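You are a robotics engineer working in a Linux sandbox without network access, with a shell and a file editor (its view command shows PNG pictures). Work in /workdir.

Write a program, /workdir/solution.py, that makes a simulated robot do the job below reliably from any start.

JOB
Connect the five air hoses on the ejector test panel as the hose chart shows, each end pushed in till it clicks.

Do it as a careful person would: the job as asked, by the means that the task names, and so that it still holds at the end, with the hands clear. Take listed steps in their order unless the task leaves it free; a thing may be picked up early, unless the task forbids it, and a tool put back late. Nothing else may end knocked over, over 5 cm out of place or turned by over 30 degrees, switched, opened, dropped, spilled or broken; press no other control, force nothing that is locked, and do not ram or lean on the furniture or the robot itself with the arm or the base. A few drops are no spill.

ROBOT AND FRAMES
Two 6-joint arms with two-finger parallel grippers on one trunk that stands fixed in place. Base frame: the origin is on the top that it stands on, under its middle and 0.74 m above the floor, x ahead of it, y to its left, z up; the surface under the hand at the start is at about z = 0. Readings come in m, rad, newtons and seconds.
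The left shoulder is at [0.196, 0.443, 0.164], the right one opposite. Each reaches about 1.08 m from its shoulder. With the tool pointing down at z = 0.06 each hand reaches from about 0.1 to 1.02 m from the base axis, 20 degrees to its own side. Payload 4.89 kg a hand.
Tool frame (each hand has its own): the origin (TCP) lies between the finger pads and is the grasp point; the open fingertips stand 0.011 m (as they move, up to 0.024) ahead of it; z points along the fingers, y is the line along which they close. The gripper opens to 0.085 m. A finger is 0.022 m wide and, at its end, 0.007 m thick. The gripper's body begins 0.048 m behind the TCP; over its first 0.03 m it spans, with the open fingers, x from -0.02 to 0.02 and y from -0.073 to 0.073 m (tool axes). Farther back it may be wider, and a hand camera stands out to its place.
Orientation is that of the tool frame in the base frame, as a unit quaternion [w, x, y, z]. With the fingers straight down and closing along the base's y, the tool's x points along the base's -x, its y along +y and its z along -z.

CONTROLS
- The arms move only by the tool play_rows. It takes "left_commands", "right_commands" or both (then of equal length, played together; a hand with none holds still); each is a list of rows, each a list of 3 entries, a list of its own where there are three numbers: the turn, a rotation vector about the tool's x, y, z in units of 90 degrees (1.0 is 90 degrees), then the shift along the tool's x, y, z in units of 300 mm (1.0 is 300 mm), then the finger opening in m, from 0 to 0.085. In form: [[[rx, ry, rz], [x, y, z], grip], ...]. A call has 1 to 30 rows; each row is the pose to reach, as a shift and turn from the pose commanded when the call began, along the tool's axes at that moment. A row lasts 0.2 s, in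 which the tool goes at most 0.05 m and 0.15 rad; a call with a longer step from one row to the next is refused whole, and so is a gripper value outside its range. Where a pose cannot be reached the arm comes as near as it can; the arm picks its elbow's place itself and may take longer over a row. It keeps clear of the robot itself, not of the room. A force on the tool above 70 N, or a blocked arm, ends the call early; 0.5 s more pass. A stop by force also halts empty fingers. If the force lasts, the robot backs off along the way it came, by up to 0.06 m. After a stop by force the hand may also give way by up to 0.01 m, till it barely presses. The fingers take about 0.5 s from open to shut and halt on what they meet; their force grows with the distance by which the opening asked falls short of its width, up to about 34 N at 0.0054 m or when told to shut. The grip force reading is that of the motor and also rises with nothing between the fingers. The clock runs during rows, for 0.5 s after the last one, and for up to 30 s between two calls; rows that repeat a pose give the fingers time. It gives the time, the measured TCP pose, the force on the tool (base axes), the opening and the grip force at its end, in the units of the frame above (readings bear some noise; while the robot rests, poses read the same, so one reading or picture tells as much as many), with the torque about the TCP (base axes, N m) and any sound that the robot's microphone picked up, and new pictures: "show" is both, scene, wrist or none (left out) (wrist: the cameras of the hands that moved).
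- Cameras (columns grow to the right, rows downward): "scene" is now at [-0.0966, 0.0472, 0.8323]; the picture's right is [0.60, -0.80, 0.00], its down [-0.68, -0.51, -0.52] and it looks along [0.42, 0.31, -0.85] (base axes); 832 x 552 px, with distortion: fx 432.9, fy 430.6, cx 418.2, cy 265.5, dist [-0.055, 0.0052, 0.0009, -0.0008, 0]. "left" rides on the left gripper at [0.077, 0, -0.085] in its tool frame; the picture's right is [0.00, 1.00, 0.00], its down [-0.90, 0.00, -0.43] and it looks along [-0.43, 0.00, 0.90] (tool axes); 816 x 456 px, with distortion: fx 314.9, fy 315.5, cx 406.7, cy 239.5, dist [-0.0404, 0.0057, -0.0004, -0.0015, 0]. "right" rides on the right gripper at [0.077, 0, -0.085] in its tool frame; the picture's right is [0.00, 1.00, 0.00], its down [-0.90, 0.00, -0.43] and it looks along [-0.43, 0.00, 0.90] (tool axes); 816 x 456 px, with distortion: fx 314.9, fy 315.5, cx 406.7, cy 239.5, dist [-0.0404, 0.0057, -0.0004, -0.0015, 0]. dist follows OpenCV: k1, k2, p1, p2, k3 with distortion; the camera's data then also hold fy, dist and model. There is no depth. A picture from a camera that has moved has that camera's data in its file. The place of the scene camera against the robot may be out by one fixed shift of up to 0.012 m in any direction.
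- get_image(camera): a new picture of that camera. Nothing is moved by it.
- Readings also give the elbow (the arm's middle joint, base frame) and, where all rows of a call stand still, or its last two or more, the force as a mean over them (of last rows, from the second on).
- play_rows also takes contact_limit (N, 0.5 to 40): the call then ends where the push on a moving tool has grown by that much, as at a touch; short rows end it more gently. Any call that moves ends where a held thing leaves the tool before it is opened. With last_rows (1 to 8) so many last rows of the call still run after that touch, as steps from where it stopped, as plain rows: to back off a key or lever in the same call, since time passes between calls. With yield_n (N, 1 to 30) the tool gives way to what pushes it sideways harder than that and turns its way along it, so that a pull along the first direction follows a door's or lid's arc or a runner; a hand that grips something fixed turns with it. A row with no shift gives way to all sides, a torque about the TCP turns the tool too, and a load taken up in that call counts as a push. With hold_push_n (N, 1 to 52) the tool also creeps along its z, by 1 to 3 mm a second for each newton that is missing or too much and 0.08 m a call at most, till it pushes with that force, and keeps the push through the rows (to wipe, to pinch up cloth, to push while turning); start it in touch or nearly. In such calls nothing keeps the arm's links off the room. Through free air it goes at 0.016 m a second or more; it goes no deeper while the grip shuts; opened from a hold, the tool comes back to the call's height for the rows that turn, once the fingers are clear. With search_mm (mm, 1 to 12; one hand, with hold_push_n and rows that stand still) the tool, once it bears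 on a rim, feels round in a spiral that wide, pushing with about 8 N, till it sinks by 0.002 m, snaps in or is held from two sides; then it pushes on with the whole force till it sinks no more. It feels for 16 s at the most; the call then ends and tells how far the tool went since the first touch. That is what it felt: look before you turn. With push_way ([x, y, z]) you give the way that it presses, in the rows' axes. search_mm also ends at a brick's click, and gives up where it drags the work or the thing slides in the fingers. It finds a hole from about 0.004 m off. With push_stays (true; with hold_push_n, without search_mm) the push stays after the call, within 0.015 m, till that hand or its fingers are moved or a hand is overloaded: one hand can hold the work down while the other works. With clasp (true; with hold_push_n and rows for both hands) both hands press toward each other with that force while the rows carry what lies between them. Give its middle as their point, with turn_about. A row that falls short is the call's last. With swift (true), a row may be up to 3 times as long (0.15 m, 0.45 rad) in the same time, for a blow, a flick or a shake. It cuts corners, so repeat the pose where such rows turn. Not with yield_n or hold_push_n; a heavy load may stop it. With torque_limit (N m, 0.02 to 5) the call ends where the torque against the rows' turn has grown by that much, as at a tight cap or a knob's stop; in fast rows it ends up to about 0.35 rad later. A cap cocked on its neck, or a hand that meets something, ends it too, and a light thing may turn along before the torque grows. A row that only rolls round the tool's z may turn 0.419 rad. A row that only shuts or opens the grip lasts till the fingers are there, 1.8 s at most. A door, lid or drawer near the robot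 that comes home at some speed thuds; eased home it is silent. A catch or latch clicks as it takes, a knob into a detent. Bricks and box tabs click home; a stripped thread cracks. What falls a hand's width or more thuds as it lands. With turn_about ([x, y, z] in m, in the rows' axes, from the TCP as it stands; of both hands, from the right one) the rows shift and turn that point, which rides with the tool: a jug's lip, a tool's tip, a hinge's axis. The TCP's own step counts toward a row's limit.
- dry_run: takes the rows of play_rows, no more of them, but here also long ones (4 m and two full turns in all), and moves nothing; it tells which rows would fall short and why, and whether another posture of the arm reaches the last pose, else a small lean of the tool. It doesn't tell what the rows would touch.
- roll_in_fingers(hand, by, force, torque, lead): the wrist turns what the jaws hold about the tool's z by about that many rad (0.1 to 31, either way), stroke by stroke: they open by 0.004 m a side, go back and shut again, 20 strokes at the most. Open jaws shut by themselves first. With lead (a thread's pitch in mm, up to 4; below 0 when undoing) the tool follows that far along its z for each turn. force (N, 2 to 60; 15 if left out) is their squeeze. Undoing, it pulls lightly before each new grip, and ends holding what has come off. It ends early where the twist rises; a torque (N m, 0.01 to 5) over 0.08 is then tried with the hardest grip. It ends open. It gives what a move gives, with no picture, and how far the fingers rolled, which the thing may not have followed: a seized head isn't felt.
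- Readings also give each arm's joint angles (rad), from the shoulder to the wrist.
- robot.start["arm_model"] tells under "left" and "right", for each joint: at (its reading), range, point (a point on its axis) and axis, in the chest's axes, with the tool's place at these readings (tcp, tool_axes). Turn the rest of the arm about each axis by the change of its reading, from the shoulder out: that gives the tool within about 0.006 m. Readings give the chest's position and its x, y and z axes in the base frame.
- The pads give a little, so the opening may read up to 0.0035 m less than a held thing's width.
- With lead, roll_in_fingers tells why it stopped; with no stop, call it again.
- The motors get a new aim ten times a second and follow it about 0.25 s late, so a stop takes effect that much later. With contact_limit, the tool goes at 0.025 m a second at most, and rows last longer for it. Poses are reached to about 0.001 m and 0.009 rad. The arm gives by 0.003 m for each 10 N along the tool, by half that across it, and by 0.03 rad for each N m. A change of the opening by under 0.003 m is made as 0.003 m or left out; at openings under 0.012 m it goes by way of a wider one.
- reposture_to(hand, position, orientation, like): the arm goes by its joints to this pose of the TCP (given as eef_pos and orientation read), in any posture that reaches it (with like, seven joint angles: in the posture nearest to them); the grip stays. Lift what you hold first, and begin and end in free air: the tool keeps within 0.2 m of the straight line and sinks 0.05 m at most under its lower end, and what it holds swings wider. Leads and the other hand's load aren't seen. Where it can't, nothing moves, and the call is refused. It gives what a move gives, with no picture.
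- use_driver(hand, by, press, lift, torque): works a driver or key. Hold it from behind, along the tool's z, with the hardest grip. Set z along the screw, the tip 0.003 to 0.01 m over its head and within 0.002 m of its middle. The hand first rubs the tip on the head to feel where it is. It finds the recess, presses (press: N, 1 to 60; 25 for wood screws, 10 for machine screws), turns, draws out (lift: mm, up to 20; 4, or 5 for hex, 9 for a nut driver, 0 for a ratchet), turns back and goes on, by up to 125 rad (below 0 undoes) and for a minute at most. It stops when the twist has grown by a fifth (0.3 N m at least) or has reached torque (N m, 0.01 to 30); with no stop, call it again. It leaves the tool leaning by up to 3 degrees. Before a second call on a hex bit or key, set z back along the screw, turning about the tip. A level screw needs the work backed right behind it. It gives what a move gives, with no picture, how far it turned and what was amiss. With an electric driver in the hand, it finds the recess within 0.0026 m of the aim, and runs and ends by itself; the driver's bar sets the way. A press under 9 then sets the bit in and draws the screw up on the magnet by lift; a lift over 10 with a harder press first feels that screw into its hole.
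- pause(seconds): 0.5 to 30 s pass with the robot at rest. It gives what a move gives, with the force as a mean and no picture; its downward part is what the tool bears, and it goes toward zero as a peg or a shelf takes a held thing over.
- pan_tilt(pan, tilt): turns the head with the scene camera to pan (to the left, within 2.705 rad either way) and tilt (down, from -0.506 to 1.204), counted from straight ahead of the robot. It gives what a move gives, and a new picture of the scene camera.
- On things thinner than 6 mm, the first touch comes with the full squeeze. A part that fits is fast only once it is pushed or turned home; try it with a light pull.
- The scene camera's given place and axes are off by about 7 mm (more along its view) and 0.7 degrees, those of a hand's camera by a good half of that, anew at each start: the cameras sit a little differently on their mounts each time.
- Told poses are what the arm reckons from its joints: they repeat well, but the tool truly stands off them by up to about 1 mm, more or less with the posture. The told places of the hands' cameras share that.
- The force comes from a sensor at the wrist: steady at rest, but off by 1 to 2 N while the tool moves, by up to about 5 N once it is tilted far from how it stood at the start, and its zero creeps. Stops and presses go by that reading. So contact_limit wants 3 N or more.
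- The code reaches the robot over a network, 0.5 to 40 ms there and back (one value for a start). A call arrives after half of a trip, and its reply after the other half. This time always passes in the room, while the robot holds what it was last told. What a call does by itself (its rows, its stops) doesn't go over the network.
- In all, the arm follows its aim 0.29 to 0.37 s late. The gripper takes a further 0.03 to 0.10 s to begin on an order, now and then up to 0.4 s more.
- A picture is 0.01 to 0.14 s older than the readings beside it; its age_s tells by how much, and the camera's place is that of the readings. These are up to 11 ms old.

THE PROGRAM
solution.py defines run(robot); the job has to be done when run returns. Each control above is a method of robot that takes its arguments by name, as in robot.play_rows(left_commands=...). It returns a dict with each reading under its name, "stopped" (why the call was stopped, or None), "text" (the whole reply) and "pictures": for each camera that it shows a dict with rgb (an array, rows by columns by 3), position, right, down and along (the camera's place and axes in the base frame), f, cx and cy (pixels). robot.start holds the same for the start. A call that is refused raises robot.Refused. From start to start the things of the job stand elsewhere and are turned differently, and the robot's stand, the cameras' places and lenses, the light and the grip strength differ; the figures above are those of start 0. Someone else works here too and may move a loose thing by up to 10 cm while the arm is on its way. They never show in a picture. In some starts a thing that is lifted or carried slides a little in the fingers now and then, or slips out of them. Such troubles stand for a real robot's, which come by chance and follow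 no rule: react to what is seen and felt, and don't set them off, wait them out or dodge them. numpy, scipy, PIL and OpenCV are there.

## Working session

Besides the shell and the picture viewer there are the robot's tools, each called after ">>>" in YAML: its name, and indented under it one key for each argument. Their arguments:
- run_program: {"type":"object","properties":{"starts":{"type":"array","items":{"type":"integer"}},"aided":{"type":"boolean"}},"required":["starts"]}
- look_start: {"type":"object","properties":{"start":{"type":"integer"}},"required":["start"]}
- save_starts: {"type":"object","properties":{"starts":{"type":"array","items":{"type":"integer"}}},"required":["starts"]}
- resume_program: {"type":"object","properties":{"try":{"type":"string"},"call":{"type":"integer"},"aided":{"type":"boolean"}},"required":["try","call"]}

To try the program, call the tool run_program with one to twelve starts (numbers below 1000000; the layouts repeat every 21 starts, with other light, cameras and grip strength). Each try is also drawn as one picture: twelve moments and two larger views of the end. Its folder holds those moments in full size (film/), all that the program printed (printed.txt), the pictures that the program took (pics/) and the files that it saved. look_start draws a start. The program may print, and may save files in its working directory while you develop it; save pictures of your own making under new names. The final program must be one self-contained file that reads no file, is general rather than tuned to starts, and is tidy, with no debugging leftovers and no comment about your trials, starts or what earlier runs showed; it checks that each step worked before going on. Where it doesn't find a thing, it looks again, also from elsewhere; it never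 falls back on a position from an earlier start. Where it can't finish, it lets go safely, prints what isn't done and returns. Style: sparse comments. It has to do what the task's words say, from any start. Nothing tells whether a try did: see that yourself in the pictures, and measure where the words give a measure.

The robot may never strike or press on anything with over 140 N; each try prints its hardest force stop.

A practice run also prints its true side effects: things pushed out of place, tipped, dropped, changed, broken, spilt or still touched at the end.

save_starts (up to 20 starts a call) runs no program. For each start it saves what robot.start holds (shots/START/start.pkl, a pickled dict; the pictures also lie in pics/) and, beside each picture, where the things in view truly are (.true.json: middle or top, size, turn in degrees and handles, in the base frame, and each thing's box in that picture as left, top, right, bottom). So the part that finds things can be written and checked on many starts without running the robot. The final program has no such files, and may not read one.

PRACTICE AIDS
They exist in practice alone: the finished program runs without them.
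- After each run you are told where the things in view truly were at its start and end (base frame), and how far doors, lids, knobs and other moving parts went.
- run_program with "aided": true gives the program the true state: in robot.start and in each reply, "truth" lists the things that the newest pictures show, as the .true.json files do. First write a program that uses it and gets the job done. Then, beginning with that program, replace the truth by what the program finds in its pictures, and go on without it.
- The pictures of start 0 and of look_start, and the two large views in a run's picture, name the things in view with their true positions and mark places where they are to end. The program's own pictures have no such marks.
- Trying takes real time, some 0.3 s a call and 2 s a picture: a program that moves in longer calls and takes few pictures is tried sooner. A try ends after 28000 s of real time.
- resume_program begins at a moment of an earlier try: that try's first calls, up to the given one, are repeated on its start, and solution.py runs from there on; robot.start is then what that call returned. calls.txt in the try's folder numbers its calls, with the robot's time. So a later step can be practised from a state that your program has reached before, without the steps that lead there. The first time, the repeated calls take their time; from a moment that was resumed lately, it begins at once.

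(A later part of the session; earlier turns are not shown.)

```bash
cd /workdir; cat src/a_geom.py
```

```text
"""Connects the five air hoses of the ejector test panel, with the left arm and its camera."""
import collections
import contextlib
import copy
import functools
import itertools

import cv2
import numpy as np
from scipy import ndimage
from scipy.optimize import least_squares
from scipy.sparse import coo_matrix
from scipy.sparse.csgraph import dijkstra
from scipy.spatial import cKDTree
from scipy.spatial.transform import Rotation

UP = np.array([0.0, 0.0, 1.0])

# The panel's frame lies on the table under port P, x toward the chart.
PORTS = {
    "P": (0.0, 0.0, 0.060), "AIR": (0.023, 0.085, 0.0645),
    "1A": (-0.05, 0.024, 0.060), "LEFT OUT": (-0.025, 0.135, 0.054),
    "2A": (-0.05, -0.024, 0.060), "RIGHT OUT": (-0.025, -0.135, 0.054),
    "1B": (-0.1, 0.024, 0.060), "LEFT BACK": (-0.095, 0.135, 0.054),
    "2B": (-0.1, -0.024, 0.060), "RIGHT BACK": (-0.095, -0.135, 0.054),
}

Hose = collections.namedtuple("Hose", "colour ports")
End = collections.namedtuple("End", "colour centre axis")

# Places along a hose end, from its middle toward its tip.
TIP, FRONT, CHAMFER, REAR, FERRULE = 0.018, 0.008, -0.016, -0.019, -0.025
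SLEEVE_R, HOSE_R, HOSE_LENGTH, HOME_DEPTH = 0.0065, 0.003, 0.22, 0.009


def dot(a, b):
    return (a * b).sum(-1)


def norm(v):
    return np.linalg.norm(v, axis=-1)


def unit(v):
    v = np.asarray(v, float)
    return v / np.maximum(norm(v), 1e-12)[..., None]


def across(v, axis):
    return unit(v - axis * dot(v, axis)[..., None])


def heading(angle):
    return np.stack([np.cos(angle), np.sin(angle), np.zeros_like(angle)], -1)


def azimuth(v):
    return np.arctan2(v[..., 1], v[..., 0])


def wrap(angle):
    return (angle + np.pi) % (2 * np.pi) - np.pi


def rotation(vector):
    return Rotation.from_rotvec(vector).as_matrix()


def turned_about(points, angles):
    return points @ rotation(np.outer(angles, UP)).swapaxes(1, 2)


def turn_between(R0, R1):
    return Rotation.from_matrix(R0.T @ R1).as_rotvec()


def axes(x, z):
    return np.stack([x, np.cross(z, x), z], -1)


def chain(poses, step, turn):
    """Short steps through poses; the first pose is left out."""
    steps = []
    for (p0, R0), (p1, R1) in zip(poses, poses[1:]):
        d = turn_between(R0, R1)
        n = max(1, int(np.ceil(max(norm(p1 - p0) / step, norm(d) / turn))))
        steps += [(p0 + (p1 - p0) * k / n, R0 @ rotation(d * k / n)) for k in range(1, n + 1)]
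    return steps


def to_segment(points, a, b):
    d = b - a
    t = np.clip(dot(points - a, d) / np.maximum(dot(d, d), 1e-12), 0, 1)
    return norm(points - a - d * t[..., None])


# ---------------------------------------------------------------- the left arm

BASE = np.array([0.06, 0.42, 0.164])
UPPER_ARM, FOREARM, WRIST_SIDE, WRIST, HAND = 0.425, 0.392, 0.134, 0.1, 0.2421
JOINT_LOW = np.array([-2.2, -0.85, 0.3, -1.05, 0.35, -3.0])
JOINT_HIGH = np.array([1.25, 1.7, 2.8, 4.65, 2.8, 3.0])
CAMERA_AT = np.array([0.077, 0.0, -0.085])
CAMERA_LEAN = 0.445
FINGERTIP, FINGER_HALF = 0.024, 0.011


def links(q):
    q = np.asarray(q, float)
    out, side = heading(-q[..., 0]), heading(-q[..., 0] - np.pi / 2)

    def lean(a):
        return out * np.sin(a)[..., None] + UP * np.cos(a)[..., None]

    elbow = BASE + UPPER_ARM * lean(q[..., 1])
    wrist1 = elbow + FOREARM * lean(q[..., 1] + q[..., 2])
    pitch = q[..., 1] + q[..., 2] - q[..., 3]
    u = lean(pitch + np.pi / 2)
    z = side * np.cos(q[..., 4:5]) - lean(pitch) * np.sin(q[..., 4:5])
    x = np.cross(z, u) * np.sin(q[..., 5:6]) - u * np.cos(q[..., 5:6])
    wrist2 = wrist1 + WRIST_SIDE * side
    return {"side": side, "u": u, "elbow": elbow, "wrist1": wrist1, "wrist2": wrist2,
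            "p": wrist2 + WRIST * u + HAND * z, "R": axes(x, z)}


def forward(q):
    parts = links(q)
    return parts["p"], parts["R"]


def inverse(p, R):
    """Joint angles for poses; NaN where a pose is out of reach."""
    x, z = R[..., 0], R[..., 2]
    w = p - HAND * z - BASE
    reach = norm(w[..., :2])
    with np.errstate(invalid="ignore", divide="ignore"):
        yaw = azimuth(w) + np.arcsin(WRIST_SIDE / reach)
        out, side = heading(yaw), heading(yaw - np.pi / 2)
        pitch = np.arctan2(-dot(z, out), -z[..., 2])
        u = out * np.cos(pitch)[..., None] - UP * np.sin(pitch)[..., None]
        v = w - WRIST * u
        bend = np.arccos((dot(v, out) ** 2 + v[..., 2] ** 2 - UPPER_ARM ** 2 - FOREARM ** 2)
                         / (2 * UPPER_ARM * FOREARM))
        lift = np.arctan2(dot(v, out), v[..., 2]) - np.arctan2(
            FOREARM * np.sin(bend), UPPER_ARM + FOREARM * np.cos(bend))
        q = np.stack([-yaw, lift, bend, wrap(lift + bend - pitch - 1.8) + 1.8,
                      np.arccos(np.clip(dot(z, side), -1, 1)),
                      np.arctan2(dot(x, np.cross(z, u)), -dot(x, u))], -1)
        good = ((q > JOINT_LOW) & (q < JOINT_HIGH)).all(-1) & (reach > 0.175)
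    return np.where(good[..., None], q, np.nan)


def hand_balls(opening):
    """Balls (x, y, z, radius) that cover the hand; the first twelve are the pads."""
    h = opening / 2
    tip = FINGERTIP - 0.013 * (max(opening - 0.02, 0) / 0.065) ** 2
    balls = [(x, s * (h + 0.0035), tip - z, 0.0037)
             for z in (0.003, 0.017, 0.033) for s in (-1, 1) for x in (-0.008, 0.008)]
    for s in (-1, 1):
        balls += [(0, s * (h + 0.01), tip - 0.028, 0.01), (0, s * (h + 0.014), tip - 0.046, 0.015),
                  (0, s * (h / 2 + 0.034), -0.04, 0.016), (0, s * 0.052, -0.06, 0.017),
                  (0, s * 0.05, -0.08, 0.016), (0, s * 0.014, -0.045, 0.021), (0, s * 0.02, -0.075, 0.026)]
    balls += [(0, 0, z, 0.041) for z in (-0.11, -0.14, -0.17)]
    balls += [(0.083, 0, -0.096, 0.021), (0.058, 0, -0.115, 0.014),
              (-0.05, 0, -0.1, 0.021), (-0.05, 0, -0.117, 0.021)]
    return np.array(balls)


def body_balls(parts, opening):
    """Centres and radii of balls over the hand, then the wrist (nine), then the rest of the arm."""
    side, u, z, elbow = parts["side"], parts["u"], parts["R"][..., 2], parts["elbow"]
    rods = [(parts["p"] - 0.2 * z, parts["p"] - 0.262 * z, 0.046, 3),
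            (parts["wrist2"] - 0.025 * u, parts["wrist2"] + 0.06 * u, 0.046, 3),
            (parts["wrist1"] - 0.02 * side, parts["wrist1"] + 0.09 * side, 0.046, 3),
            (parts["wrist1"], elbow, 0.046, 7), (elbow, elbow + 0.15 * side, 0.066, 3)]
    hand = hand_balls(opening)
    arm = np.stack([a + (b - a) * t for a, b, _, n in rods for t in np.linspace(0, 1, n)], -2)
    return (np.concatenate([parts["p"][..., None, :] + hand[:, :3] @ parts["R"].swapaxes(-1, -2), arm], -2),
            np.r_[hand[:, 3], [r for _, _, r, n in rods for _ in range(n)]])


def to_upper_arm(points, parts):
    """Distance from the base, the shoulder and the upper arm."""
    side, elbow = parts["side"][..., None, :], parts["elbow"][..., None, :]
    return np.minimum(np.minimum(to_segment(points, BASE + 0.138 * side, elbow + 0.138 * side) - 0.052,
                                 to_segment(points, BASE, BASE + 0.15 * side) - 0.065),
                      to_segment(points, BASE * [1, 1, 0], BASE + 0.02 * UP) - 0.075)


# ---------------------------------------------------------------- the room

# Boxes in the panel's frame: x from, x to, y from, y to, top.
PANEL_BOXES = [
    (-0.156, 0.053, -0.179, 0.179, 0.009), (-0.135, 0.02, -0.048, 0.048, 0.047),
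    (-0.138, -0.01, 0.12, 0.15, 0.041), (-0.138, -0.01, -0.15, -0.12, 0.041),
    (-0.14, -0.125, 0.113, 0.157, 0.041), (-0.14, -0.125, -0.157, -0.113, 0.041),
    (0.003, 0.043, 0.065, 0.105, 0.052), (0.04, 0.075, 0.075, 0.095, 0.04),
]
TRAY_BOX = (-0.3, 0.08, -0.9, -0.495, 0.07)
LEFT_WALL, BACK_WALL = 0.396, 0.38
CHART_FOOT, CHART_HALF, CHART_TOP, CHART_LEAN, CHART_SCALE = 0.172, 0.23, 0.268, 0.6, 1.11


class Room:
    def __init__(self, origin, yaw=0.0):
        self.origin, self.yaw = np.asarray(origin, float), yaw
        self.R = rotation(UP * yaw)
        self.plugged = {}
        self.hoses = {}
        self.swing_limit = -np.pi

    def with_hose(self, points):
        """The same room, in which the shoulder may not swing into a hose that will lie along points."""
        first_joint = np.arange(JOINT_LOW[0], JOINT_HIGH[0], 0.02)
        gap = to_segment(points, BASE, BASE + 0.158 * heading(-first_joint[:, None] - np.pi / 2)).min(1)
        room = copy.copy(self)
        if gap.min() < 0.047:
            room.swing_limit = first_joint[gap < 0.066].max(initial=self.swing_limit)
        return room

    def without(self, hose):
        room = copy.copy(self)
        room.plugged = {port: colour for port, colour in self.plugged.items() if port not in hose.ports}
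        room.hoses = {other: points for other, points in self.hoses.items() if other != hose}
        return room

    def place(self, local):
        return self.origin + np.asarray(local) @ self.R.T

    def local(self, points):
        return (points - self.origin) @ self.R

    def port(self, name):
        return self.place(PORTS[name])

    def to_panel(self, points, plugs=True):
        v = self.local(points)
        x, y, z = v[..., 0], v[..., 1], v[..., 2]
        best = np.full(x.shape, 1.0)
        for x0, x1, y0, y1, top in PANEL_BOXES + [TRAY_BOX]:
            dx, dy = np.maximum(x0 - x, x - x1), np.maximum(y0 - y, y - y1)
            best = np.minimum(best, outside(dx, dy, z - top))
        for name, (px, py, top) in PORTS.items():
            r = np.hypot(x - px, y - py)
            best = np.minimum(best, outside(r - 0.0085, z - top))
            if plugs and name in self.plugged:
                best = np.minimum(best, outside(r - SLEEVE_R, z - top - 0.034))
        return best

    def to_walls(self, points):
        v = self.local(points)
        x, y, z = v[..., 0], v[..., 1], v[..., 2]
        face = (CHART_FOOT - x) * np.cos(CHART_LEAN) + z * np.sin(CHART_LEAN)
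        chart = np.maximum(outside(face, np.abs(y) - CHART_HALF), z - CHART_TOP)
        mast = outside(np.hypot(points[..., 0] + 0.02, points[..., 1]) - 0.11, points[..., 2] - 0.95)
        return np.minimum.reduce([chart, mast, LEFT_WALL - y, BACK_WALL - x])

    def clearance(self, q, opening):
        """Room to spare, beyond each part's margin, for each row of joint angles."""
        q = np.asarray(q, float)
        result = np.full(q.shape[:-1], -1.0)
        valid = ~np.isnan(q).any(-1)
        if not valid.any():
            return result
        parts = links(q[valid])
        centres, radii = body_balls(parts, opening)
        n = len(hand_balls(opening))
        margin = np.r_[np.full(12, 0.001), np.full(n - 12, 0.003), np.full(len(radii) - n, 0.01)]
        table = centres[..., 2] - self.origin[2] - radii
        table[:, :12] = np.where(table[:, :12] > 0.0008, 0.05, table[:, :12])
        spare = np.minimum(np.minimum(self.to_panel(centres), self.to_walls(centres) - 0.003) - radii, table)
        own = to_upper_arm(centres[:, :n + 9], parts) - radii[:n + 9]
        fore = to_segment(centres[:, :n], parts["elbow"][:, None], parts["wrist1"][:, None]) - 0.045 - radii[:n]
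        result[valid] = np.minimum.reduce([(spare - margin).min(1), own.min(1) - 0.022, fore.min(1) - 0.012,
                                           0.16 * (q[valid][:, 0] - self.swing_limit)])
        return result

    def to_hoses(self, points, hoses=None):
        cloud = np.concatenate([np.full((1, 3), 9.0), *(self.hoses.values() if hoses is None else hoses)])
        return np.minimum(cKDTree(cloud).query(points, distance_upper_bound=0.1)[0], 0.1) - HOSE_R

    def brushing(self, q, opening, hoses=None, shoulder=True):
        """How far the arm would come into the margin around the hoses."""
        parts = links(np.nan_to_num(q))
        centres, radii = body_balls(parts, opening)
        depth = (radii[:-10] + 0.004 - self.to_hoses(centres[..., :-10, :], hoses)).max(-1)
        return np.maximum(depth, self.shouldering(np.nan_to_num(q)[..., 0], hoses) if shoulder else 0)

    def shouldering(self, first_joint, hoses=None):
        return np.maximum(0.038 - 0.5 * self.to_hoses(BASE + 0.15 * heading(-first_joint - np.pi / 2), hoses), 0)

    def route(self, start, goal, opening, floor=0.0):
        """A free path in joint space, with the TCP above floor; None if there is none."""
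        slack = min(0.0, *self.clearance(np.array([start, goal]), opening)) - 1e-4
        low = min(floor, forward(start)[0][2], forward(goal)[0][2]) - 0.01

        def free(a, b):
            q = np.linspace(a, b, int(np.abs(b - a).max() / 0.04) + 2)
            return (forward(q)[0][:, 2].min() >= low and self.clearance(q, opening).min() >= slack
                    and self.brushing(q, opening, shoulder=False).max() <= touch)

        touch = self.brushing(np.array([start, goal]), opening, shoulder=False).max() + 0.002
        if free(start, goal):
            return [start, goal]
        random = np.random.default_rng(0)
        for spread in np.linspace(0.1, 0.9, 300):
            vias = [start + (goal - start) * t + random.normal(0, spread, 6) * [0.6, 0.6, 0.6, 1, 0.6, 0.6]
                    for t in ([0.5] if random.random() < 0.5 else [0.2, 0.8])]
            path = [start] + [np.clip(v, JOINT_LOW, JOINT_HIGH) for v in vias] + [goal]
            if all(free(a, b) for a, b in zip(path, path[1:])):
                return path
        return None


def outside(*gaps):
    """Signed distance from a body, given the signed gaps to its perpendicular faces."""
    return np.sqrt(sum(np.maximum(g, 0) ** 2 for g in gaps)) + np.minimum(np.maximum.reduce(gaps), 0)


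def camera_pose(eye, target, away, above=0.0):
    """The tool pose whose camera looks from eye at target, with the fingers toward away."""
    along = unit(np.asarray(target, float) - eye)
    down = across(np.asarray(away, float), along)
    c, s = np.cos(CAMERA_LEAN - above), np.sin(CAMERA_LEAN - above)
    R = axes(-along * s - down * c, along * c - down * s)
    return eye - R @ CAMERA_AT, R
```

```bash
cd /workdir; cat src/e_plan.py; cat dev/hooks.py dev/resume.py dev/force1.py dev/ed.py
```

```text
# ---------------------------------------------------------------- planning

# How an end lies in the hand: its centre in the tool's frame, and its lean from the tool's z.
Hold = collections.namedtuple("Hold", "centre lean")
Grip = collections.namedtuple("Grip", "cost p R back opening hold roll depth skew")
LEANS, CROSS_LEANS, DEPTHS = (0.61, 0.785, 0.96), (1.27, 1.57, 1.85), (0.0095, 0.0076, 0.0057)
LOOSE, STANDOFF = 0.026, 0.035
AZIMUTHS = np.arange(36) * np.pi / 18 - np.pi
JOINT_WEIGHTS = np.array([1.5, 1.5, 1.0, 1.0, 1.0, 0.6])


def tool_axes(axis, side, lean):
    """The hand leans from a sleeve's axis toward side."""
    c, s = np.cos(lean)[..., None], np.sin(lean)[..., None]
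    return axes(axis * s + side * c, axis * c - side * s)


def held_axis(hold):
    return np.array([np.sin(hold.lean), 0, np.cos(hold.lean)])


def upright(hold, tip, way):
    """The tool pose that stands a held end on tip, with the hand leaning toward azimuth way."""
    side = heading(np.asarray(way, float))
    R = tool_axes(np.broadcast_to(-UP, side.shape), side, np.float64(hold.lean))
    return tip + TIP * UP - R @ hold.centre, R


def plugged_end(room, port, colour):
    return End(colour, room.port(port) + (TIP - HOME_DEPTH) * UP, -UP)


def seated_arch(room, hose):
    return arch(*(plugged_end(room, port, hose.colour) for port in hose.ports), 60)


def fellow(hose, port):
    return hose.ports[hose.ports[0] == port]


def next_hoses(room, hoses):
    """The like hoses nearest the robot; but those on the right go last if one of them would pen the shoulder in."""
    middles = {hose: np.mean([PORTS[port] for port in hose.ports], 0) for hose in hoses}
    penned = any(room.with_hose(seated_arch(room, hose)).swing_limit > -1.5 for hose in hoses)
    ranks = {hose: (penned and y < 0, round(x, 2), hose.colour) for hose, (x, y, _) in middles.items()}
    return [hose for hose in hoses if ranks[hose] == min(ranks.values())]


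def grip_pose(end, side, lean, depth, skew):
    """The tool pose whose lower pad corners reach depth past the sleeve's axis."""
    lean, skew = np.asarray(lean), np.asarray(skew)
    depth = depth + 2 * FINGER_HALF * np.minimum(np.cos(lean), 0)
    side = across(side, end.axis)
    axis = end.axis * np.cos(skew)[..., None] + np.cross(side, end.axis) * np.sin(skew)[..., None]
    R = tool_axes(axis, side, lean)
    corner = FRONT - 0.0005 - 2 * FINGER_HALF * np.sin(lean) - MIDDLE
    p = end.centre + MIDDLE * end.axis + axis * corner[..., None] - side * depth[..., None]
    p = p - R @ [-FINGER_HALF, 0, FINGERTIP]
    return p, R, ((end.centre + MIDDLE * (end.axis - axis) - p)[..., None, :] @ R)[..., 0, :]


def full_hold(lean):
    return Hold(grip_pose(End("", 0 * UP, -UP), [1.0, 0, 0], lean, DEPTHS[0], 0.0)[2], lean)


def tightness(spare):
    return np.where(spare < 0, np.inf, np.maximum(1 - spare / 0.012, 0) ** 2)


def grips(room, end, hoses, leans=LEANS):
    """The ways to take an end, cheapest first. Those with CROSS_LEANS can carry it but not plug it in."""
    top = across(UP + [1e-3, 0, 0], end.axis)
    flat = abs(end.axis[2]) < 0.3
    found = []
    for skew in (0.0, 0.2, -0.2, 0.4, -0.4, 0.6, -0.6) if flat else (0.0,):
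        roll, lean, depth, steep = (v.ravel() for v in np.meshgrid(
            [0.0] if skew else np.arange(24) * np.pi / 12, leans, DEPTHS, [0.0, 0.7]))
        side = top * np.cos(roll)[:, None] + np.cross(end.axis, top) * np.sin(roll)[:, None]
        p, R, centre = grip_pose(end, side, lean, depth, np.full(len(roll), skew))
        back = side * np.cos(steep)[:, None] - end.axis * np.sin(steep)[:, None]
        opening = LOOSE + 0.028 * abs(np.tan(skew))
        pads = p[:, 2] + (R[:, 2] @ hand_balls(opening)[:12, :3].T).min(1) - room.origin[2]
        cost = (4 * abs(skew) + 150 * (DEPTHS[0] - depth) + 0.3 * steep
                + np.where(lean > LEANS[-1], 2.8 + np.abs(np.cos(lean)), 0.8 * (lean - LEANS[0]))
                + 900 * (1 - back[:, 2]) * np.maximum(0.009 - pads, 0))
        for away in (0, 0.45 * STANDOFF, STANDOFF):
            ok = np.isfinite(cost)
            q = inverse(p[ok] + away * back[ok], R[ok])
            cost[ok] += 0.5 * tightness(room.clearance(q, opening)) + 120 * room.brushing(q, opening, hoses)
        found += [Grip(cost[k], p[k], R[k], back[k], opening, Hold(centre[k], lean[k]), side[k], depth[k], skew)
                  for k in np.flatnonzero(np.isfinite(cost))]
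    return sorted(found, key=lambda grip: grip.cost)


def posture_cost(room, q, opening, hoses):
    return 0.5 * tightness(room.clearance(q, opening)) + 2500 * room.brushing(q, opening, hoses) ** 2


def retreat(way, toward):
    """Two shifts that take the hand off a plugged end, and out from under a hose that runs toward that azimuth."""
    beside = wrap(way - toward)
    swerve = np.sign(beside) * np.maximum(1.65 - np.abs(beside), 0)
    first = 0.014 * heading(way + np.clip(swerve, -0.25, 0.25))
    return first, first + 0.018 * heading(way + swerve) + 0.012 * np.maximum(1 - 3 * np.abs(swerve), 0)[..., None] * UP


def exits(room, p, R, opening, height):
    """Yields ways up to height, best first: a step aside, out from under any hose, and a straight rise."""
    least = np.clip(room.clearance(inverse(p, R), opening), -0.02, 0) - 0.001
    slants = np.vstack([0 * UP, circle(0.25, 8), circle(0.6, 8)])

    def lines(start, shifts, n):
        points = start + shifts[:, None] * np.linspace(0, 1, n)[:, None]
        q = inverse(points, np.broadcast_to(R, points.shape[:2] + (3, 3)))
        free = np.logical_and.accumulate(room.clearance(q, opening) >= least, 1).sum(1)
        return points, free, room.brushing(q, opening)

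    def rated(step, pressed):
        points, free, brush = lines(p + step, (UP + slants) * (height - p[2]), 20)
        costs = 1 - free / 20 + 120 * brush.mean(1) + 0.15 * norm(slants)
        k = costs.argmin()
        return costs[k] + 4 * norm(step) + 30 * pressed, step, points[k, free[k] - 1] if free[k] else points[0, 5]

    ways = [rated(0 * UP, 0)]
    if ways[0][0] < 0.1:
        yield [(ways.pop()[2], R)]
    steps = np.vstack([circle(0.02, 12), circle(0.04, 12)])
    ways += [rated(step, brush.max() - brush[0])
             for step, _, free, brush in zip(steps, *lines(p, steps, 7)) if free == 7]
    while ways:
        _, step, top = min(ways, key=lambda way: way[0])
        log('   exit', _, step, top - p - step)  #dev
        yield [(p + step, R), (top, R)]
        ways = [way for way in ways if norm(way[1] - step) > 0.015]


def seat_costs(room, port, hold, hoses, toward):
    """The cost of pushing a held end into a port, for each of AZIMUTHS."""
    p, R = upright(hold, room.port(port) - HOME_DEPTH * UP, AZIMUTHS)
    return sum(weight * posture_cost(room, inverse(p + shift, R), LOOSE - 0.002, hoses) for shift, weight in (
        (0 * UP, 1.0), (0.03 * UP, 0.3), (0.06 * UP, 0.2), (retreat(AZIMUTHS, toward)[1], 0.5)))


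def fence(room, root, tips, hoses):
    """How nearly a hose that arches from root to each of tips meets other hoses."""
    spokes = root + (tips - root)[..., None, :] * np.linspace(0.15, 1, 12)[:, None]
    flat = [points[points[:, 2] > 0.05] * [1, 1, 0] for points in hoses]
    return np.maximum(1 - room.to_hoses(spokes * [1, 1, 0], flat).min(-1) / 0.025, 0)


def strain(p, R, hold, pivot):
    """How tightly the hand draws a hose that sits in the port at pivot, and winds it round a finger."""
    axis = held_axis(hold)
    run = ((pivot + 0.059 * UP - p)[..., None, :] @ R)[..., 0, :] - hold.centre - (FERRULE - 0.03) * axis
    wound = np.arctan2(np.abs(run[..., 1]), run @ np.cross(axis, [0, 1, 0])) - np.pi / 2
    wound = np.maximum(wound, 0) * np.where(run @ axis < 0, norm(np.cross(unit(run), axis)), 1)
    return 3 * wound ** 2 + 20 * (wound > 1.15) + 200 * np.maximum(norm(run) + 0.012 * wound - 0.16, 0)


class Carry:
    """A map of the ways in which the free end of a hose that sits in first can be brought over its port."""

    def __init__(self, room, hose, first, lean):
        self.room, self.pivot = room, room.port(first)
        self.hoses = [points for other, points in room.hoses.items() if other != hose]
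        port, penned = fellow(hose, first), room.with_hose(seated_arch(room, hose))
        hold, offset = full_hold(lean), (room.port(port) - self.pivot)[:2]
        out, radius, way = np.meshgrid(azimuth(offset) + AZIMUTHS, norm(offset) + [-0.03, 0, 0.025, 0.05], AZIMUTHS,
                                       indexing="ij")
        tips = self.pivot * [1, 1, 0] + radius[..., None] * heading(out) + 0.085 * UP
        poses = upright(hold, tips, way)
        q, cost = inverse(*poses), strain(*poses, hold, self.pivot)
        ok = np.isfinite(q[..., 0]) & (cost < 20)
        cost += 8 * fence(room, self.pivot, tips[:, :, :1], self.hoses)
        cost += 800 * np.maximum(0.012 - room.to_panel(tips), 0)
        cost[ok] += posture_cost(penned, q[ok], 0.014, self.hoses)
        cost[~ok] = np.inf
        # The swing round the pivot is unrolled to three quarters of a turn each way.
        steps = np.arange(-27, 28)
        nodes = np.arange(len(steps) * cost[0].size).reshape(len(steps), *cost[0].shape)
        cost, self.q = cost[(steps + 18) % 36].ravel(), q[(steps + 18) % 36].reshape(-1, 6)
        self.out = np.repeat(azimuth(offset) + steps * np.pi / 18, nodes[0].size)
        edges = []
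        for step in list(itertools.product((1, 0, -1), repeat=3))[:13]:
            a, b = (v[max(step[0], 0):, max(step[1], 0):4 + min(step[1], 0)].ravel()
                    for v in (nodes, np.roll(nodes, step, (0, 1, 2))))
            weight = norm(np.array(step)) * (0.03 + 0.08 * (cost[a] + cost[b]))
            edges.append(np.c_[a, b, weight][(weight < np.inf) & (np.abs(self.q[a] - self.q[b]).max(1) < 0.6)])
        a, b, weight = np.vstack(edges).T
        graph = coo_matrix((weight, (a.astype(int), b.astype(int))), (len(cost), len(cost)))
        seat = seat_costs(penned, port, hold, self.hoses, azimuth(-offset)) + cost[nodes[27, 1]] * 0.5
        self.goals = nodes[27, 1][seat < np.inf]
        self.costs, self.toward = dijkstra(graph, False, self.goals, True)
        self.costs += seat[seat < np.inf, None]

    def entries(self, end, grip):
        """A few good (cost, joint angles after the lift, goal, node) for a grip."""
        q, out = inverse(grip.p + 0.02 * UP, grip.R), azimuth(end.centre - self.pivot)
        nodes = np.flatnonzero((np.abs(wrap(self.out - out)) < 0.4) & np.isfinite(self.costs).any(0))
        if np.isnan(q).any() or not len(nodes):
            return []
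        # A hose stays free of twist if its end turns twice as far as it swings.
        turn = (self.q[self.goals] - q) @ [-1, 0, 0, 0, 0, 1]
        swing = self.out[self.goals, None] - self.out[nodes] + wrap(self.out[nodes] - out)
        strains = strain(*forward(np.linspace(q, self.q[nodes], 8)), grip.hold, self.pivot)
        costs = (self.costs[:, nodes] + 0.12 * (turn[:, None] - 2 * swing) ** 2
                 + 0.25 * (np.abs(self.q[nodes] - q) ** 1.5) @ JOINT_WEIGHTS
                 + strains.max(0) - np.minimum(strains[0], 2))
        return [(costs[:, k].min(), q, costs[:, k].argmin(), nodes[k]) for k in np.argsort(costs.min(0))[:18:6]]

    def lift_cost(self, q, node, hold):
        path = np.linspace(q, self.q[node], 12)
        p, R = forward(path)
        tips = p + R @ (hold.centre + TIP * held_axis(hold))
        return (posture_cost(self.room, path[1:], 0.014, self.hoses).max()
                + 300 * np.maximum(0.003 - np.minimum(self.room.to_panel(tips), tips[:, 2]), 0).max())

    def path(self, q, goal, node):
        nodes = [node]
        while nodes[-1] != self.goals[goal]:
            nodes.append(self.toward[goal, nodes[-1]])
        return list(zip(*forward(np.vstack([np.linspace(q, self.q[node], 12)[:-1], self.q[nodes]]))))


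def plan_second(room, end, carries, hoses, shunned=(), tries=40):
    """The cheapest (cost, grip, path) that brings a free end over its port, or None."""
    options, seen = [], set()
    for grip in grips(room, end, hoses):
        kind = (*np.round(grip.roll, 2), grip.hold.lean, grip.skew)
        if grip.hold.lean in carries and kind not in seen and len(seen) < tries:
            seen.add(kind)
            extra = grip.cost + 1.5 * sum(grip.roll @ roll > 0.85 for roll in shunned)
            options += [(cost + extra, grip, *rest) for cost, *rest in carries[grip.hold.lean].entries(end, grip)]
    best = (np.inf,)
    for cost, grip, q, goal, node in sorted(options, key=lambda option: option[0])[:tries]:
        if cost < best[0]:
            cost += carries[grip.hold.lean].lift_cost(q, node, grip.hold)
        if cost < best[0]:
            best = (cost, grip, carries[grip.hold.lean].path(q, goal, node))
    return best if best[0] < np.inf else None


def hanging_end(root, out):
    """Where the free end comes to rest when the other one stands upright as root."""
    way = heading(np.float64(out))
    return End(root.colour, root.centre * [1, 1, 0] + 0.174 * way + 0.018 * UP, 0.5 * way - 0.866 * UP)


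def hanging_hose(root, out):
    free = hanging_end(root, out)
    return np.vstack([arch(root, free, 60), free.centre + np.outer([REAR, MIDDLE, FRONT], free.axis)])


def landing_costs(room, hose, first):
    """For each of AZIMUTHS, the cost of going on from a hose that hangs that way out of first."""
    root, carries = plugged_end(room, first, hose.colour), {LEANS[0]: Carry(room, hose, first, LEANS[0])}
    others, costs = carries[LEANS[0]].hoses, []
    sweep = links(np.linspace([-1.7, 0, 2, 2, 1.6, 0], [0.4, 0, 2, 2, 1.6, 0], 8))
    for out in AZIMUTHS:
        free, points = hanging_end(root, out), hanging_hose(root, out)
        cost = (2 * np.clip(1 - room.to_panel(points[-12:] + 0.01 * UP).min() / 0.02, 0, 1.5)
                + 2 * np.clip(1 - room.to_walls(points).min() / 0.04, 0, 2)
                + 2 * np.clip(0.3 - to_upper_arm(points[20:], sweep).min() / 0.04, 0, 2)
                + 6 * fence(room, root.centre, free.centre, others))
        plan = plan_second(room, free, carries, others + [points[:45]], tries=5) if cost < 7 else None
        costs.append(cost + 0.7 * min(plan[0] if plan else 10, 10))
    return ndimage.gaussian_filter1d(np.array(costs), 1.2, mode="wrap")


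def first_costs(room, colour, landings, hold, flop):
    """The cost of each (port, index in AZIMUTHS) for a first end whose hose flops by flop from straight ahead."""
    costs, outs, hoses = {}, AZIMUTHS + np.pi + flop, list(room.hoses.values())
    for port, landing in landings.items():
        root = plugged_end(room, port, colour)
        cost = seat_costs(room, port, hold, hoses, outs) + np.interp(outs, AZIMUTHS, landing, period=2 * np.pi)
        hose = root.centre + turned_about(hanging_hose(root, 0)[20::6] - root.centre, outs)
        for height in (0, 0.1, 0.2):
            q = inverse(*upright(hold, room.port(port) + height * UP, AZIMUTHS))
            cost += posture_cost(room, q, 0.014, hoses) + 1.5 * np.clip(
                1 - to_upper_arm(hose + height * UP, links(np.nan_to_num(q))).min(1) / 0.04, 0, 2)
        costs.update({(port, k): cost[k] for k in np.flatnonzero(np.isfinite(cost))})
    return costs


def viewpoints(room, points, distance, count, near, floor, steepness=0.6, axis=None):
    """Tool poses near the joint angles given that see points from different sides."""
    target, outward = points.mean(0), directions(260)
    outward = outward[outward[:, 2] > steepness]
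    eyes = target + distance * outward
    lines = points[:, None] + unit(eyes[:, None] - points)[:, :, None] * np.linspace(0.008, 0.16, 16)[:, None]
    open_ = (np.minimum(room.to_panel(lines, plugs=False), room.to_walls(lines) + 0.025) > 0.002).all(-1)
    which, spin = np.divmod(np.arange(12 * len(eyes)), 12)
    p, R = camera_pose(eyes[which], target, heading(spin * np.pi / 6), above=0.22)
    seen = (points - eyes[which, None]) @ R @ rotation([0, -CAMERA_LEAN, 0])
    column, row = np.abs(seen[..., 1]) / seen[..., 2], -seen[..., 0] / seen[..., 2]
    framed = (seen[..., 2] > 0.05) & (column < 1.1) & (np.abs(row + 0.03) < 0.62) & (row < np.maximum(
        0.02, 0.7 * (column - 0.3)))
    q = inverse(p, R)
    cost = 5 * (1 - (framed & open_[which]).mean(1)) + 0.3 * np.abs(q - near) @ JOINT_WEIGHTS
    if axis is not None:
        cost += 2 * (outward[which] @ axis) ** 4 + 20 * np.maximum(
            0.008 - room.to_hoses(lines[:, :, 3:]).min((1, 2)), 0)[which]
    ok = np.flatnonzero(np.isfinite(cost) & (p[:, 2] > floor))
    ok = ok[room.clearance(q[ok], LOOSE) > 0.005]
    for opening in (0.0, LOOSE, LOOSE + 0.025):
        ok = ok[room.brushing(q[ok], opening, shoulder=False) == 0]
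    cost[ok] += 300 * room.shouldering(np.linspace(near[0], q[ok, 0], 8)).max(0)
    poses = []
    while len(ok) and len(poses) < count:
        k = ok[cost[ok].argmin()]
        poses.append((p[k], R[k]))
        apart = outward[which] @ outward[which[k]]
        cost += 0.25 * np.abs(q - q[k]) @ JOINT_WEIGHTS
        ok = ok[apart[ok] < np.cos(0.55)]
    return poses


# ---- dev hooks
import pickle, time, traceback
np.set_printoptions(precision=4, suppress=True, linewidth=200)
DEV = {'n': 0, 'truth': [], 'calls': 0, 't': 0.0}
def fmt(x):
    if isinstance(x, (float, np.floating)): return f'{x:.4f}'
    if isinstance(x, (list, tuple)): return '(' + ', '.join(fmt(v) for v in x) + ')'
    return str(x)
def log(*a):
    with open('log.txt', 'a') as f: print(f"[{DEV['calls']} {DEV['t']:.0f}s p{DEV['n']}]", *[fmt(x) for x in a], file=f)
_listen = Arm.listen
def listen(self, reply):
    DEV['calls'] += 1; DEV['t'] = reply['time_s']
    _listen(self, reply)
    with open('force.txt','a') as f: print(DEV['calls'], reply['time_s'], self.grip, self.width, int('left_mean force' in reply), *self.pose[0], *self.pose[1].ravel(), *self.force, *reply['left_moment'], [fr.name for fr in traceback.extract_stack() if fr.name in ('tour','take','follow','push','seat','present','let_go','recover','rise')][-1:] or ['-'], file=f)
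    keys = ('time_s', 'left_', 'right_', 'chest', 'head', 'left joints', 'right joints')
    odd = [l for l in reply['text'].split('\n') if l.strip() and not l.startswith(keys)]
    odd = [l for l in odd if not l.startswith('stopped')]
    if odd or reply['stopped']: log('      !!', str(reply['stopped'])[:45], odd, self.pose[0], 'F', self.force, 'M', np.array(reply['left_moment']))
    if DEV.get('scene') and self.grip == 0 and 'push' not in [f.name for f in traceback.extract_stack()]:
        pic = self.robot.get_image(camera='scene')['pictures']['scene']['rgb']
        cv2.imwrite(f"s_{DEV['calls']:03d}.png", pic[:, :, ::-1])
        pic = self.robot.get_image(camera='left')['pictures']['left']['rgb']
        cv2.imwrite(f"w_{DEV['calls']:03d}.png", pic[:, :, ::-1])
        log('      at', self.pose[0], 'F', self.force, 'M', np.array(reply['left_moment']), 'q', np.degrees(self.joints).round())
Arm.listen = listen
def look(self):
    r = self.robot.get_image(camera='left')
    DEV['n'] += 1; DEV['calls'] += 1
    pic = dict(r['pictures']['left'])
    DEV['truth'] = [t for t in r.get('truth') or [] if t['name'].endswith('hose end')] + DEV['truth'][:0]
    DEV.setdefault('recent', []).append(DEV['truth'])
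    small = dict(pic); small['rgb'] = cv2.imencode('.png', pic['rgb'])[1]
    pickle.dump(dict(pic=small, pose=self.pose, width=self.width, truth=r.get('truth'), mount=self.mount, origin=self.room.origin, yaw=self.room.yaw,
                     limit=self.room.swing_limit, plugged=dict(self.room.plugged), latched=set(DEV["job"].latched), hoses={tuple(k): v for k, v in self.room.hoses.items()}, joints=self.joints, hold=tuple(DEV['job'].hold or ())), open(f"v_{DEV['n']:03d}.pkl", 'wb'))
    return View(pic, self.mount, self.pose, self.width)
Arm.look = look
_init = Job.__init__
def init(self, robot):
    _init(self, robot); DEV['job'] = self
Job.__init__ = init
def truths(colour, n=3):
    return [t for ts in DEV.get('recent', [])[::-1][:n] for t in ts if t['name'].startswith(colour)]
def versus(end):
    ts = [t for t in truths(end.colour) if norm(np.array(t['centre']) - end.centre) < 0.03]
    if not ts: return 'no truth'
    t = ts[0]
    return f"err {np.round(1000 * (end.centre - t['centre']), 1)} yaw {np.degrees(azimuth(end.axis)):.0f}/{t.get('yaw')} tilt {np.degrees(np.arccos(-end.axis[2])):.1f}/{t.get('tilt')}"
def true_flop(job, colour, way):
    c = job.held(colour).centre
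    out = []
    for t in truths(colour, 1):
        d = np.array(t['centre']) - c
        if 0.03 < norm(d) < 0.26: out.append(f"true flop {np.degrees(wrap(azimuth(d) - way - np.pi)):.0f} reach {norm(d[:2]):.3f} dz {d[2]:.3f}")
    return out
# usage: resume.py RUN VIEW snippet.py   -> solution.py with the job's state restored
import sys,glob,pickle,base64,subprocess
run,n,snip=sys.argv[1:4]
d=pickle.load(open(glob.glob(f'/workdir/runs/{run}*/v_{int(n):03d}.pkl')[0],'rb'))
st={k:d.get(k) for k in ('mount','origin','yaw','plugged','hoses','hold','limit','latched')}
subprocess.run(['/workdir/dev/build.sh'])
open('/workdir/solution.py','a').write(f'''
import base64
STATE = pickle.loads(base64.b64decode("{base64.b64encode(pickle.dumps(st)).decode()}"))
def run(robot):
    job = Job(robot); arm = job.arm
    arm.room = room = Room(STATE['origin'], STATE['yaw']); arm.mount = STATE['mount']
    job.hoses = [Hose('yellow', ('1B', 'LEFT BACK')), Hose('yellow', ('2B', 'RIGHT BACK')), Hose('blue', ('1A', 'LEFT OUT')), Hose('blue', ('2A', 'RIGHT OUT')), Hose('black', ('P', 'AIR'))]
    room.plugged = STATE['plugged']; job.latched = STATE['latched'] or set(room.plugged)
    room.hoses = {{next(h for h in job.hoses if k == tuple(h) or k in h.ports): v for k, v in STATE['hoses'].items()}}
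    if STATE['limit'] is not None: room.swing_limit = STATE['limit']
    if STATE['hold']: job.hold = Hold(*STATE['hold'])
    arm.grip = 0 if arm.width < 0.015 else LOOSE
'''+''.join('    '+l for l in open(snip)))

_pf, _seat, _rock, _second = Job.plug_first, Job.seat, Job.rock, Job.second_end
def pf(self, hoses, bearable):
    DEV['pf'] = DEV.get('pf', 0) + 1
    if DEV['pf'] in (1, 5): log('FORCED lay_out'); return self.lay_out(hoses[0].colour)
    return _pf(self, hoses, bearable)
def seat(self, *a):
    global FIRM
    DEV['seat'] = DEV.get('seat', 0) + 1
    DEV['weak'] = DEV['seat'] in (1, 3, 5)
    FIRM = 11.0 if DEV['weak'] else 22.0
    return _seat(self, *a)
def rock(self, mouth):
    global FIRM
    if DEV['seat'] == 5: FIRM = 22.0
    if DEV['seat'] != 1: _rock(self, mouth)
def second(self, hose, first):
    DEV['sec'] = DEV.get('sec', 0) + 1
    if DEV['sec'] == 3:
        self.snags[hose] = 2; self.setbacks[hose] = 3; log('FORCED replug'); return
    return _second(self, hose, first)
Job.plug_first, Job.seat, Job.rock, Job.second_end = pf, seat, rock, second
class F:
    def __init__(s,n): s.p='/workdir/src/'+n; s.t=open(s.p).read()
    def sub(s,a,b):
        assert s.t.count(a)==1,(s.t.count(a),a)
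        s.t=s.t.replace(a,b); return s
    def span(s,a,b,new):
        i=s.t.index(a); j=s.t.index(b,i); s.t=s.t[:i]+new+s.t[j:]; return s
    def __enter__(s): return s
    def __exit__(s,e,*a):
        if e is None: open(s.p,'w').write(s.t)
```

```bash
cd /workdir; sed -n 262,287p src/f_job.py; cat src/c_view.py
```

```text
                break
        else:
            raise Setback(f"the fingers met something on their way to the {end.colour} end")
        p, R = arm.pose
        arm.play([], grip=0, hold=3)
        arm.trail.clear()
        log('  closed', arm.width, arm.reply['left_gripper_force'], arm.force, arm.pose[0] - p)  #dev
        if not self.holding():
            raise Setback(f"the fingers did not close on the {end.colour} sleeve")
        axis = R.T @ end.axis
        hold = Hold(None, np.arctan2(axis[0], axis[2]))
        middle = R.T @ (end.centre + MIDDLE * end.axis - p) * [1, 0, 1]
        self.hold = hold._replace(centre=middle - MIDDLE * held_axis(hold))
        log('  hold', self.hold)  #dev
        arm.look(); log('   held', versus(self.held(end.colour)))  #dev

    def held(self, colour):
        p, R = self.arm.pose
        return End(colour, p + R @ self.hold.centre, R @ held_axis(self.hold))

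    def holding(self):
        return 0.0113 < self.arm.width < 0.0142

    def check_grip(self):
        if not self.holding():
            self.dropped = True


# ---------------------------------------------------------------- pictures

class View:
    def __init__(self, picture, mount, pose, opening):
        self.rgb, self.pose, self.opening = picture["rgb"], pose, opening
        self.told = (np.array(picture["position"], float), Rotation.from_matrix(
            np.array([picture["right"], picture["down"], picture["along"]], float).T).as_matrix())
        self.f = picture["f"]
        self.K = np.array([[self.f, 0, picture["cx"]], [0, picture["fy"], picture["cy"]], [0, 0, 1.0]])
        self.dist = np.array(picture["dist"], float)
        self.gray = cv2.GaussianBlur(self.rgb.astype(np.float32).mean(2), (0, 0), 0.6)
        self.masks = {}
        self.remount(mount)

    def remount(self, mount):
        p, R = self.told
        self.eye, self.R = p + R @ mount[:3], R @ rotation(mount[3:6])

    def depth(self, points):
        return (points - self.eye) @ self.R[:, 2]

    def project(self, points):
        c = (points - self.eye) @ self.R
        z = np.maximum(c[..., 2], 1e-3)
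        x, y = np.clip(c[..., 0] / z, -2, 2), np.clip(c[..., 1] / z, -2, 2)
        k1, k2, p1, p2, k3 = self.dist
        r2 = x * x + y * y
        radial = 1 + r2 * (k1 + r2 * (k2 + r2 * k3))
        u = x * radial + 2 * p1 * x * y + p2 * (r2 + 2 * x * x)
        v = y * radial + 2 * p2 * x * y + p1 * (r2 + 2 * y * y)
        return np.stack([self.K[0, 0] * u + self.K[0, 2], self.K[1, 1] * v + self.K[1, 2]], -1)

    def rays(self, pixels):
        flat = cv2.undistortPointsIter(np.asarray(pixels, float).reshape(-1, 1, 2), self.K, self.dist,
                                       None, None, (cv2.TERM_CRITERIA_COUNT, 20, 0)).reshape(-1, 2)
        return unit(np.c_[flat, np.ones(len(flat))] @ self.R.T)

    def hand(self):
        """The pixels that the hand covers."""
        p, R = self.pose
        balls = hand_balls(self.opening)
        shell = (balls[:, None, :3] + (1.15 * balls[:, None, 3:] + 0.001) * directions(40)) @ R.T + p
        covered = np.zeros(self.gray.shape, np.uint8)
        for side, first in ((-1, 12), (1, 19)):
            pad = list(np.flatnonzero(balls[:12, 1] * side > 0))
            for group in (pad, pad[2:] + [first, first + 1], [first + 1, first + 2, first + 3]):
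                outline = cv2.convexHull(self.project(shell[group].reshape(-1, 3)).astype(np.int32))
                cv2.fillConvexPoly(covered, outline, 1)
        return covered > 0

    def balanced(self):
        rgb = cv2.GaussianBlur(self.rgb.astype(np.float32), (0, 0), 0.6)
        lit = rgb[::4, ::4][self.gray[::4, ::4] > 0.8 * np.median(self.gray)] + 1
        return cv2.split(rgb / np.median(lit / lit.mean(1, keepdims=True), 0))

    def stain(self, colour):
        """A picture that is bright where this colour is."""
        r, g, b = self.balanced
        return (r + g) / 2 - b if colour == "yellow" else b - r if colour == "blue" else -self.gray

    def mask(self, colour):
        if colour not in self.masks:
            if colour == "black":
                matt = cv2.morphologyEx(self.gray, cv2.MORPH_OPEN, np.ones((3, 3)))
                around = cv2.morphologyEx(matt, cv2.MORPH_CLOSE, np.ones((55, 55)))
                found = (matt < 0.52 * np.minimum(around, 170)) & ~self.mask("blue") & ~self.mask("yellow")
            else:
                found = self.stain(colour) > (2 * self.gray + 20) * (0.15 if colour == "yellow" else 0.23)
            gloss = np.ones((5, 5) if colour == "black" else (3, 3))
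            found = cv2.morphologyEx((found & ~self.hand).astype(np.uint8), cv2.MORPH_CLOSE, gloss)
            self.masks[colour] = found > 0
        return self.masks[colour]

    def shows(self, colour, points):
        """1 where points have the colour, 0 where they have not, NaN where they are out of sight."""
        u, v = np.moveaxis(np.rint(self.project(points)).astype(int), -1, 0)
        rows, columns = self.gray.shape
        inside = (u >= 0) & (u < columns) & (v >= 0) & (v < rows) & (self.depth(points) > 0.02)
        u, v = u * inside, v * inside
        return np.where(inside & ~self.hand[v, u], self.mask(colour)[v, u], np.nan)


def sample(image, pixels, beyond=np.nan):
    return ndimage.map_coordinates(image, [pixels[..., 1], pixels[..., 0]], order=1, cval=beyond)


def circle(radius, n=16):
    return radius * heading(np.arange(n) * 2 * np.pi / n)


def directions(n):
    z = (2 * np.arange(n) + 1) / n - 1
    return heading(np.arange(n) * 2.39996) * np.sqrt(1 - z * z)[:, None] + UP * z[:, None]


def port_contrast(view, centres):
    """How much each place looks like a dark bore in a bright ring."""
    ring = sample(view.gray, view.project(centres[..., None, :] + circle(0.0055, 8)), 0.0)
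    bore = sample(view.gray, view.project(centres[..., None, :] + circle(0.0012, 3)), 255.0)
    low = np.sort(ring, -1)[..., 1]
    return np.clip((low - bore.mean(-1)) / (low + 20), 0, 0.4) / 0.4


def find_panel(view):
    """The room whose ports match the picture best, or None."""
    xs, ys = np.arange(0.12, 0.56, 0.001), np.arange(0.14, 0.72, 0.001)
    grid = np.stack(np.meshgrid(xs, ys, [0.0], indexing="ij"), -1)[:, :, 0]
    layers = {top: ndimage.gaussian_filter(ndimage.maximum_filter(port_contrast(view, grid + UP * top), 4), 1)
              for top in {p[2] for p in PORTS.values()}}
    best = (0.0, None)
    for yaw in np.arange(-0.3, 0.301, 0.0125):
        total = sum(ndimage.shift(layers[p[2]], -np.round((rotation(UP * yaw) @ p)[:2] / 0.001), order=0)
                    for p in PORTS.values())
        i, j = np.unravel_index(total.argmax(), total.shape)
        if total[i, j] > best[0]:
            best = (total[i, j], Room(grid[i, j], yaw))
    return best[1] if best[0] > 5 else None


def find_bore(view, centre, reach):
    """The pixel of the bore within reach of centre, or None."""
    offsets = np.arange(-reach, reach + 1e-6, 0.0005)
    near = centre + np.stack(np.meshgrid(offsets, offsets, [0.0]), -1).reshape(-1, 3)
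    contrast = port_contrast(view, near)
    if contrast.max() < 0.6:
        return None
    centre = near[contrast > 0.9 * contrast.max()].mean(0)
    radii, spokes = np.arange(0.001, 0.0056, 0.0001), circle(1.0, 24)
    for _ in range(3):
        profile = sample(view.gray, view.project(centre + spokes[:, None] * radii[:, None]))
        if np.isnan(profile).any():
            return None
        dark, bright = profile[:, :4].mean(), profile[:, -8:].mean(1, keepdims=True)
        edge = radii[0] + 0.0001 * np.clip(2.5 - 4 * (profile - dark) / np.maximum(bright - dark, 1), 0, 1).sum(1)
        shift = 2 * (spokes * edge[:, None]).mean(0)
        centre = centre + shift
    return view.project(centre) if np.std(edge - spokes @ shift) < 0.0003 else None


def calibrate(views, room):
    """Fits the camera's mount and the panel's place to the ports in all views."""
    x = np.r_[np.zeros(6), room.origin, room.yaw]
    for reach in (0.009, 0.003):
        seen = [(view, name, find_bore(view, room.port(name), reach)) for view in views for name in PORTS]
        seen = [s for s in seen if s[2] is not None]
        if len(seen) < 20:
            return None

        def misfit(x):
            trial = Room(x[6:9], x[9])
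            for view in views:
                view.remount(x[:6])
            errors = [view.project(trial.port(name)) - pixel for view, name, pixel in seen]
            return np.r_[np.concatenate(errors), x[:3] / 0.02, x[3:6] / 0.03]

        x = least_squares(misfit, x, loss="soft_l1", f_scale=0.4, x_scale=0.001).x
        error, room = np.median(np.abs(misfit(x))), Room(x[6:9], x[9])
    return (x[:6], room) if error < 0.8 else None


def read_chart(view, room):
    """The hoses that the chart draws on its plan of the panel, or None."""
    def on_chart(plan):
        slope = np.array([[np.sin(CHART_LEAN), 0, np.cos(CHART_LEAN)], [0, 1, 0]])
        return view.project(room.place([CHART_FOOT, 0, 0] + plan @ slope))

    ink = np.minimum(cv2.morphologyEx(view.gray, cv2.MORPH_BLACKHAT, np.ones((5, 5))), 20)
    spots = CHART_SCALE * np.array(list(PORTS.values()))[:, :2]
    shifts = np.stack(np.meshgrid(np.arange(0.17, 0.24, 0.001), np.arange(-0.04, 0.04, 0.001)), -1).reshape(-1, 2)
    rings = [sample(ink, on_chart(shifts[:, None, None] + spots[:, None] + circle(r, 16)[:, :2]), 0.0).mean((1, 2))
             for r in (0.0175, 0.021)]
    spots = dict(zip(PORTS, spots + shifts[(rings[0] - rings[1]).argmax()]))
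    tints = {colour: view.stain(colour) / (view.gray + 20) for colour in ("yellow", "blue")}
    tints["black"] = -0.3 * np.log(view.gray + 20) - 0.3 * np.abs(tints["blue"])
    lines = []
    for ports, (colour, tint) in itertools.product(itertools.combinations(PORTS, 2), tints.items()):
        a, b = spots[ports[0]], spots[ports[1]]
        way = unit(b - a)
        points = np.linspace(a + 0.022 * way, b - 0.022 * way, 30)[:, None]
        pixels = on_chart(points + np.outer([-0.009, 0.009, -0.002, 0, 0.002], way[::-1] * [1, -1]))
        values = sample(tint, pixels)[(sample(view.hand.astype(np.float32), pixels) == 0).all(1)]
        if len(values) > 12:
            lines.append((np.percentile(values[:, 2:].max(1) - values[:, :2].max(1), 15), Hose(colour, ports)))
    hoses = []
    for strength, hose in sorted(lines, reverse=True):
        if strength > 0.12 and not any(set(hose.ports) & set(other.ports) for other in hoses):
            hoses.append(hose)
    return hoses if 2 * len(hoses) == len(PORTS) else None
```

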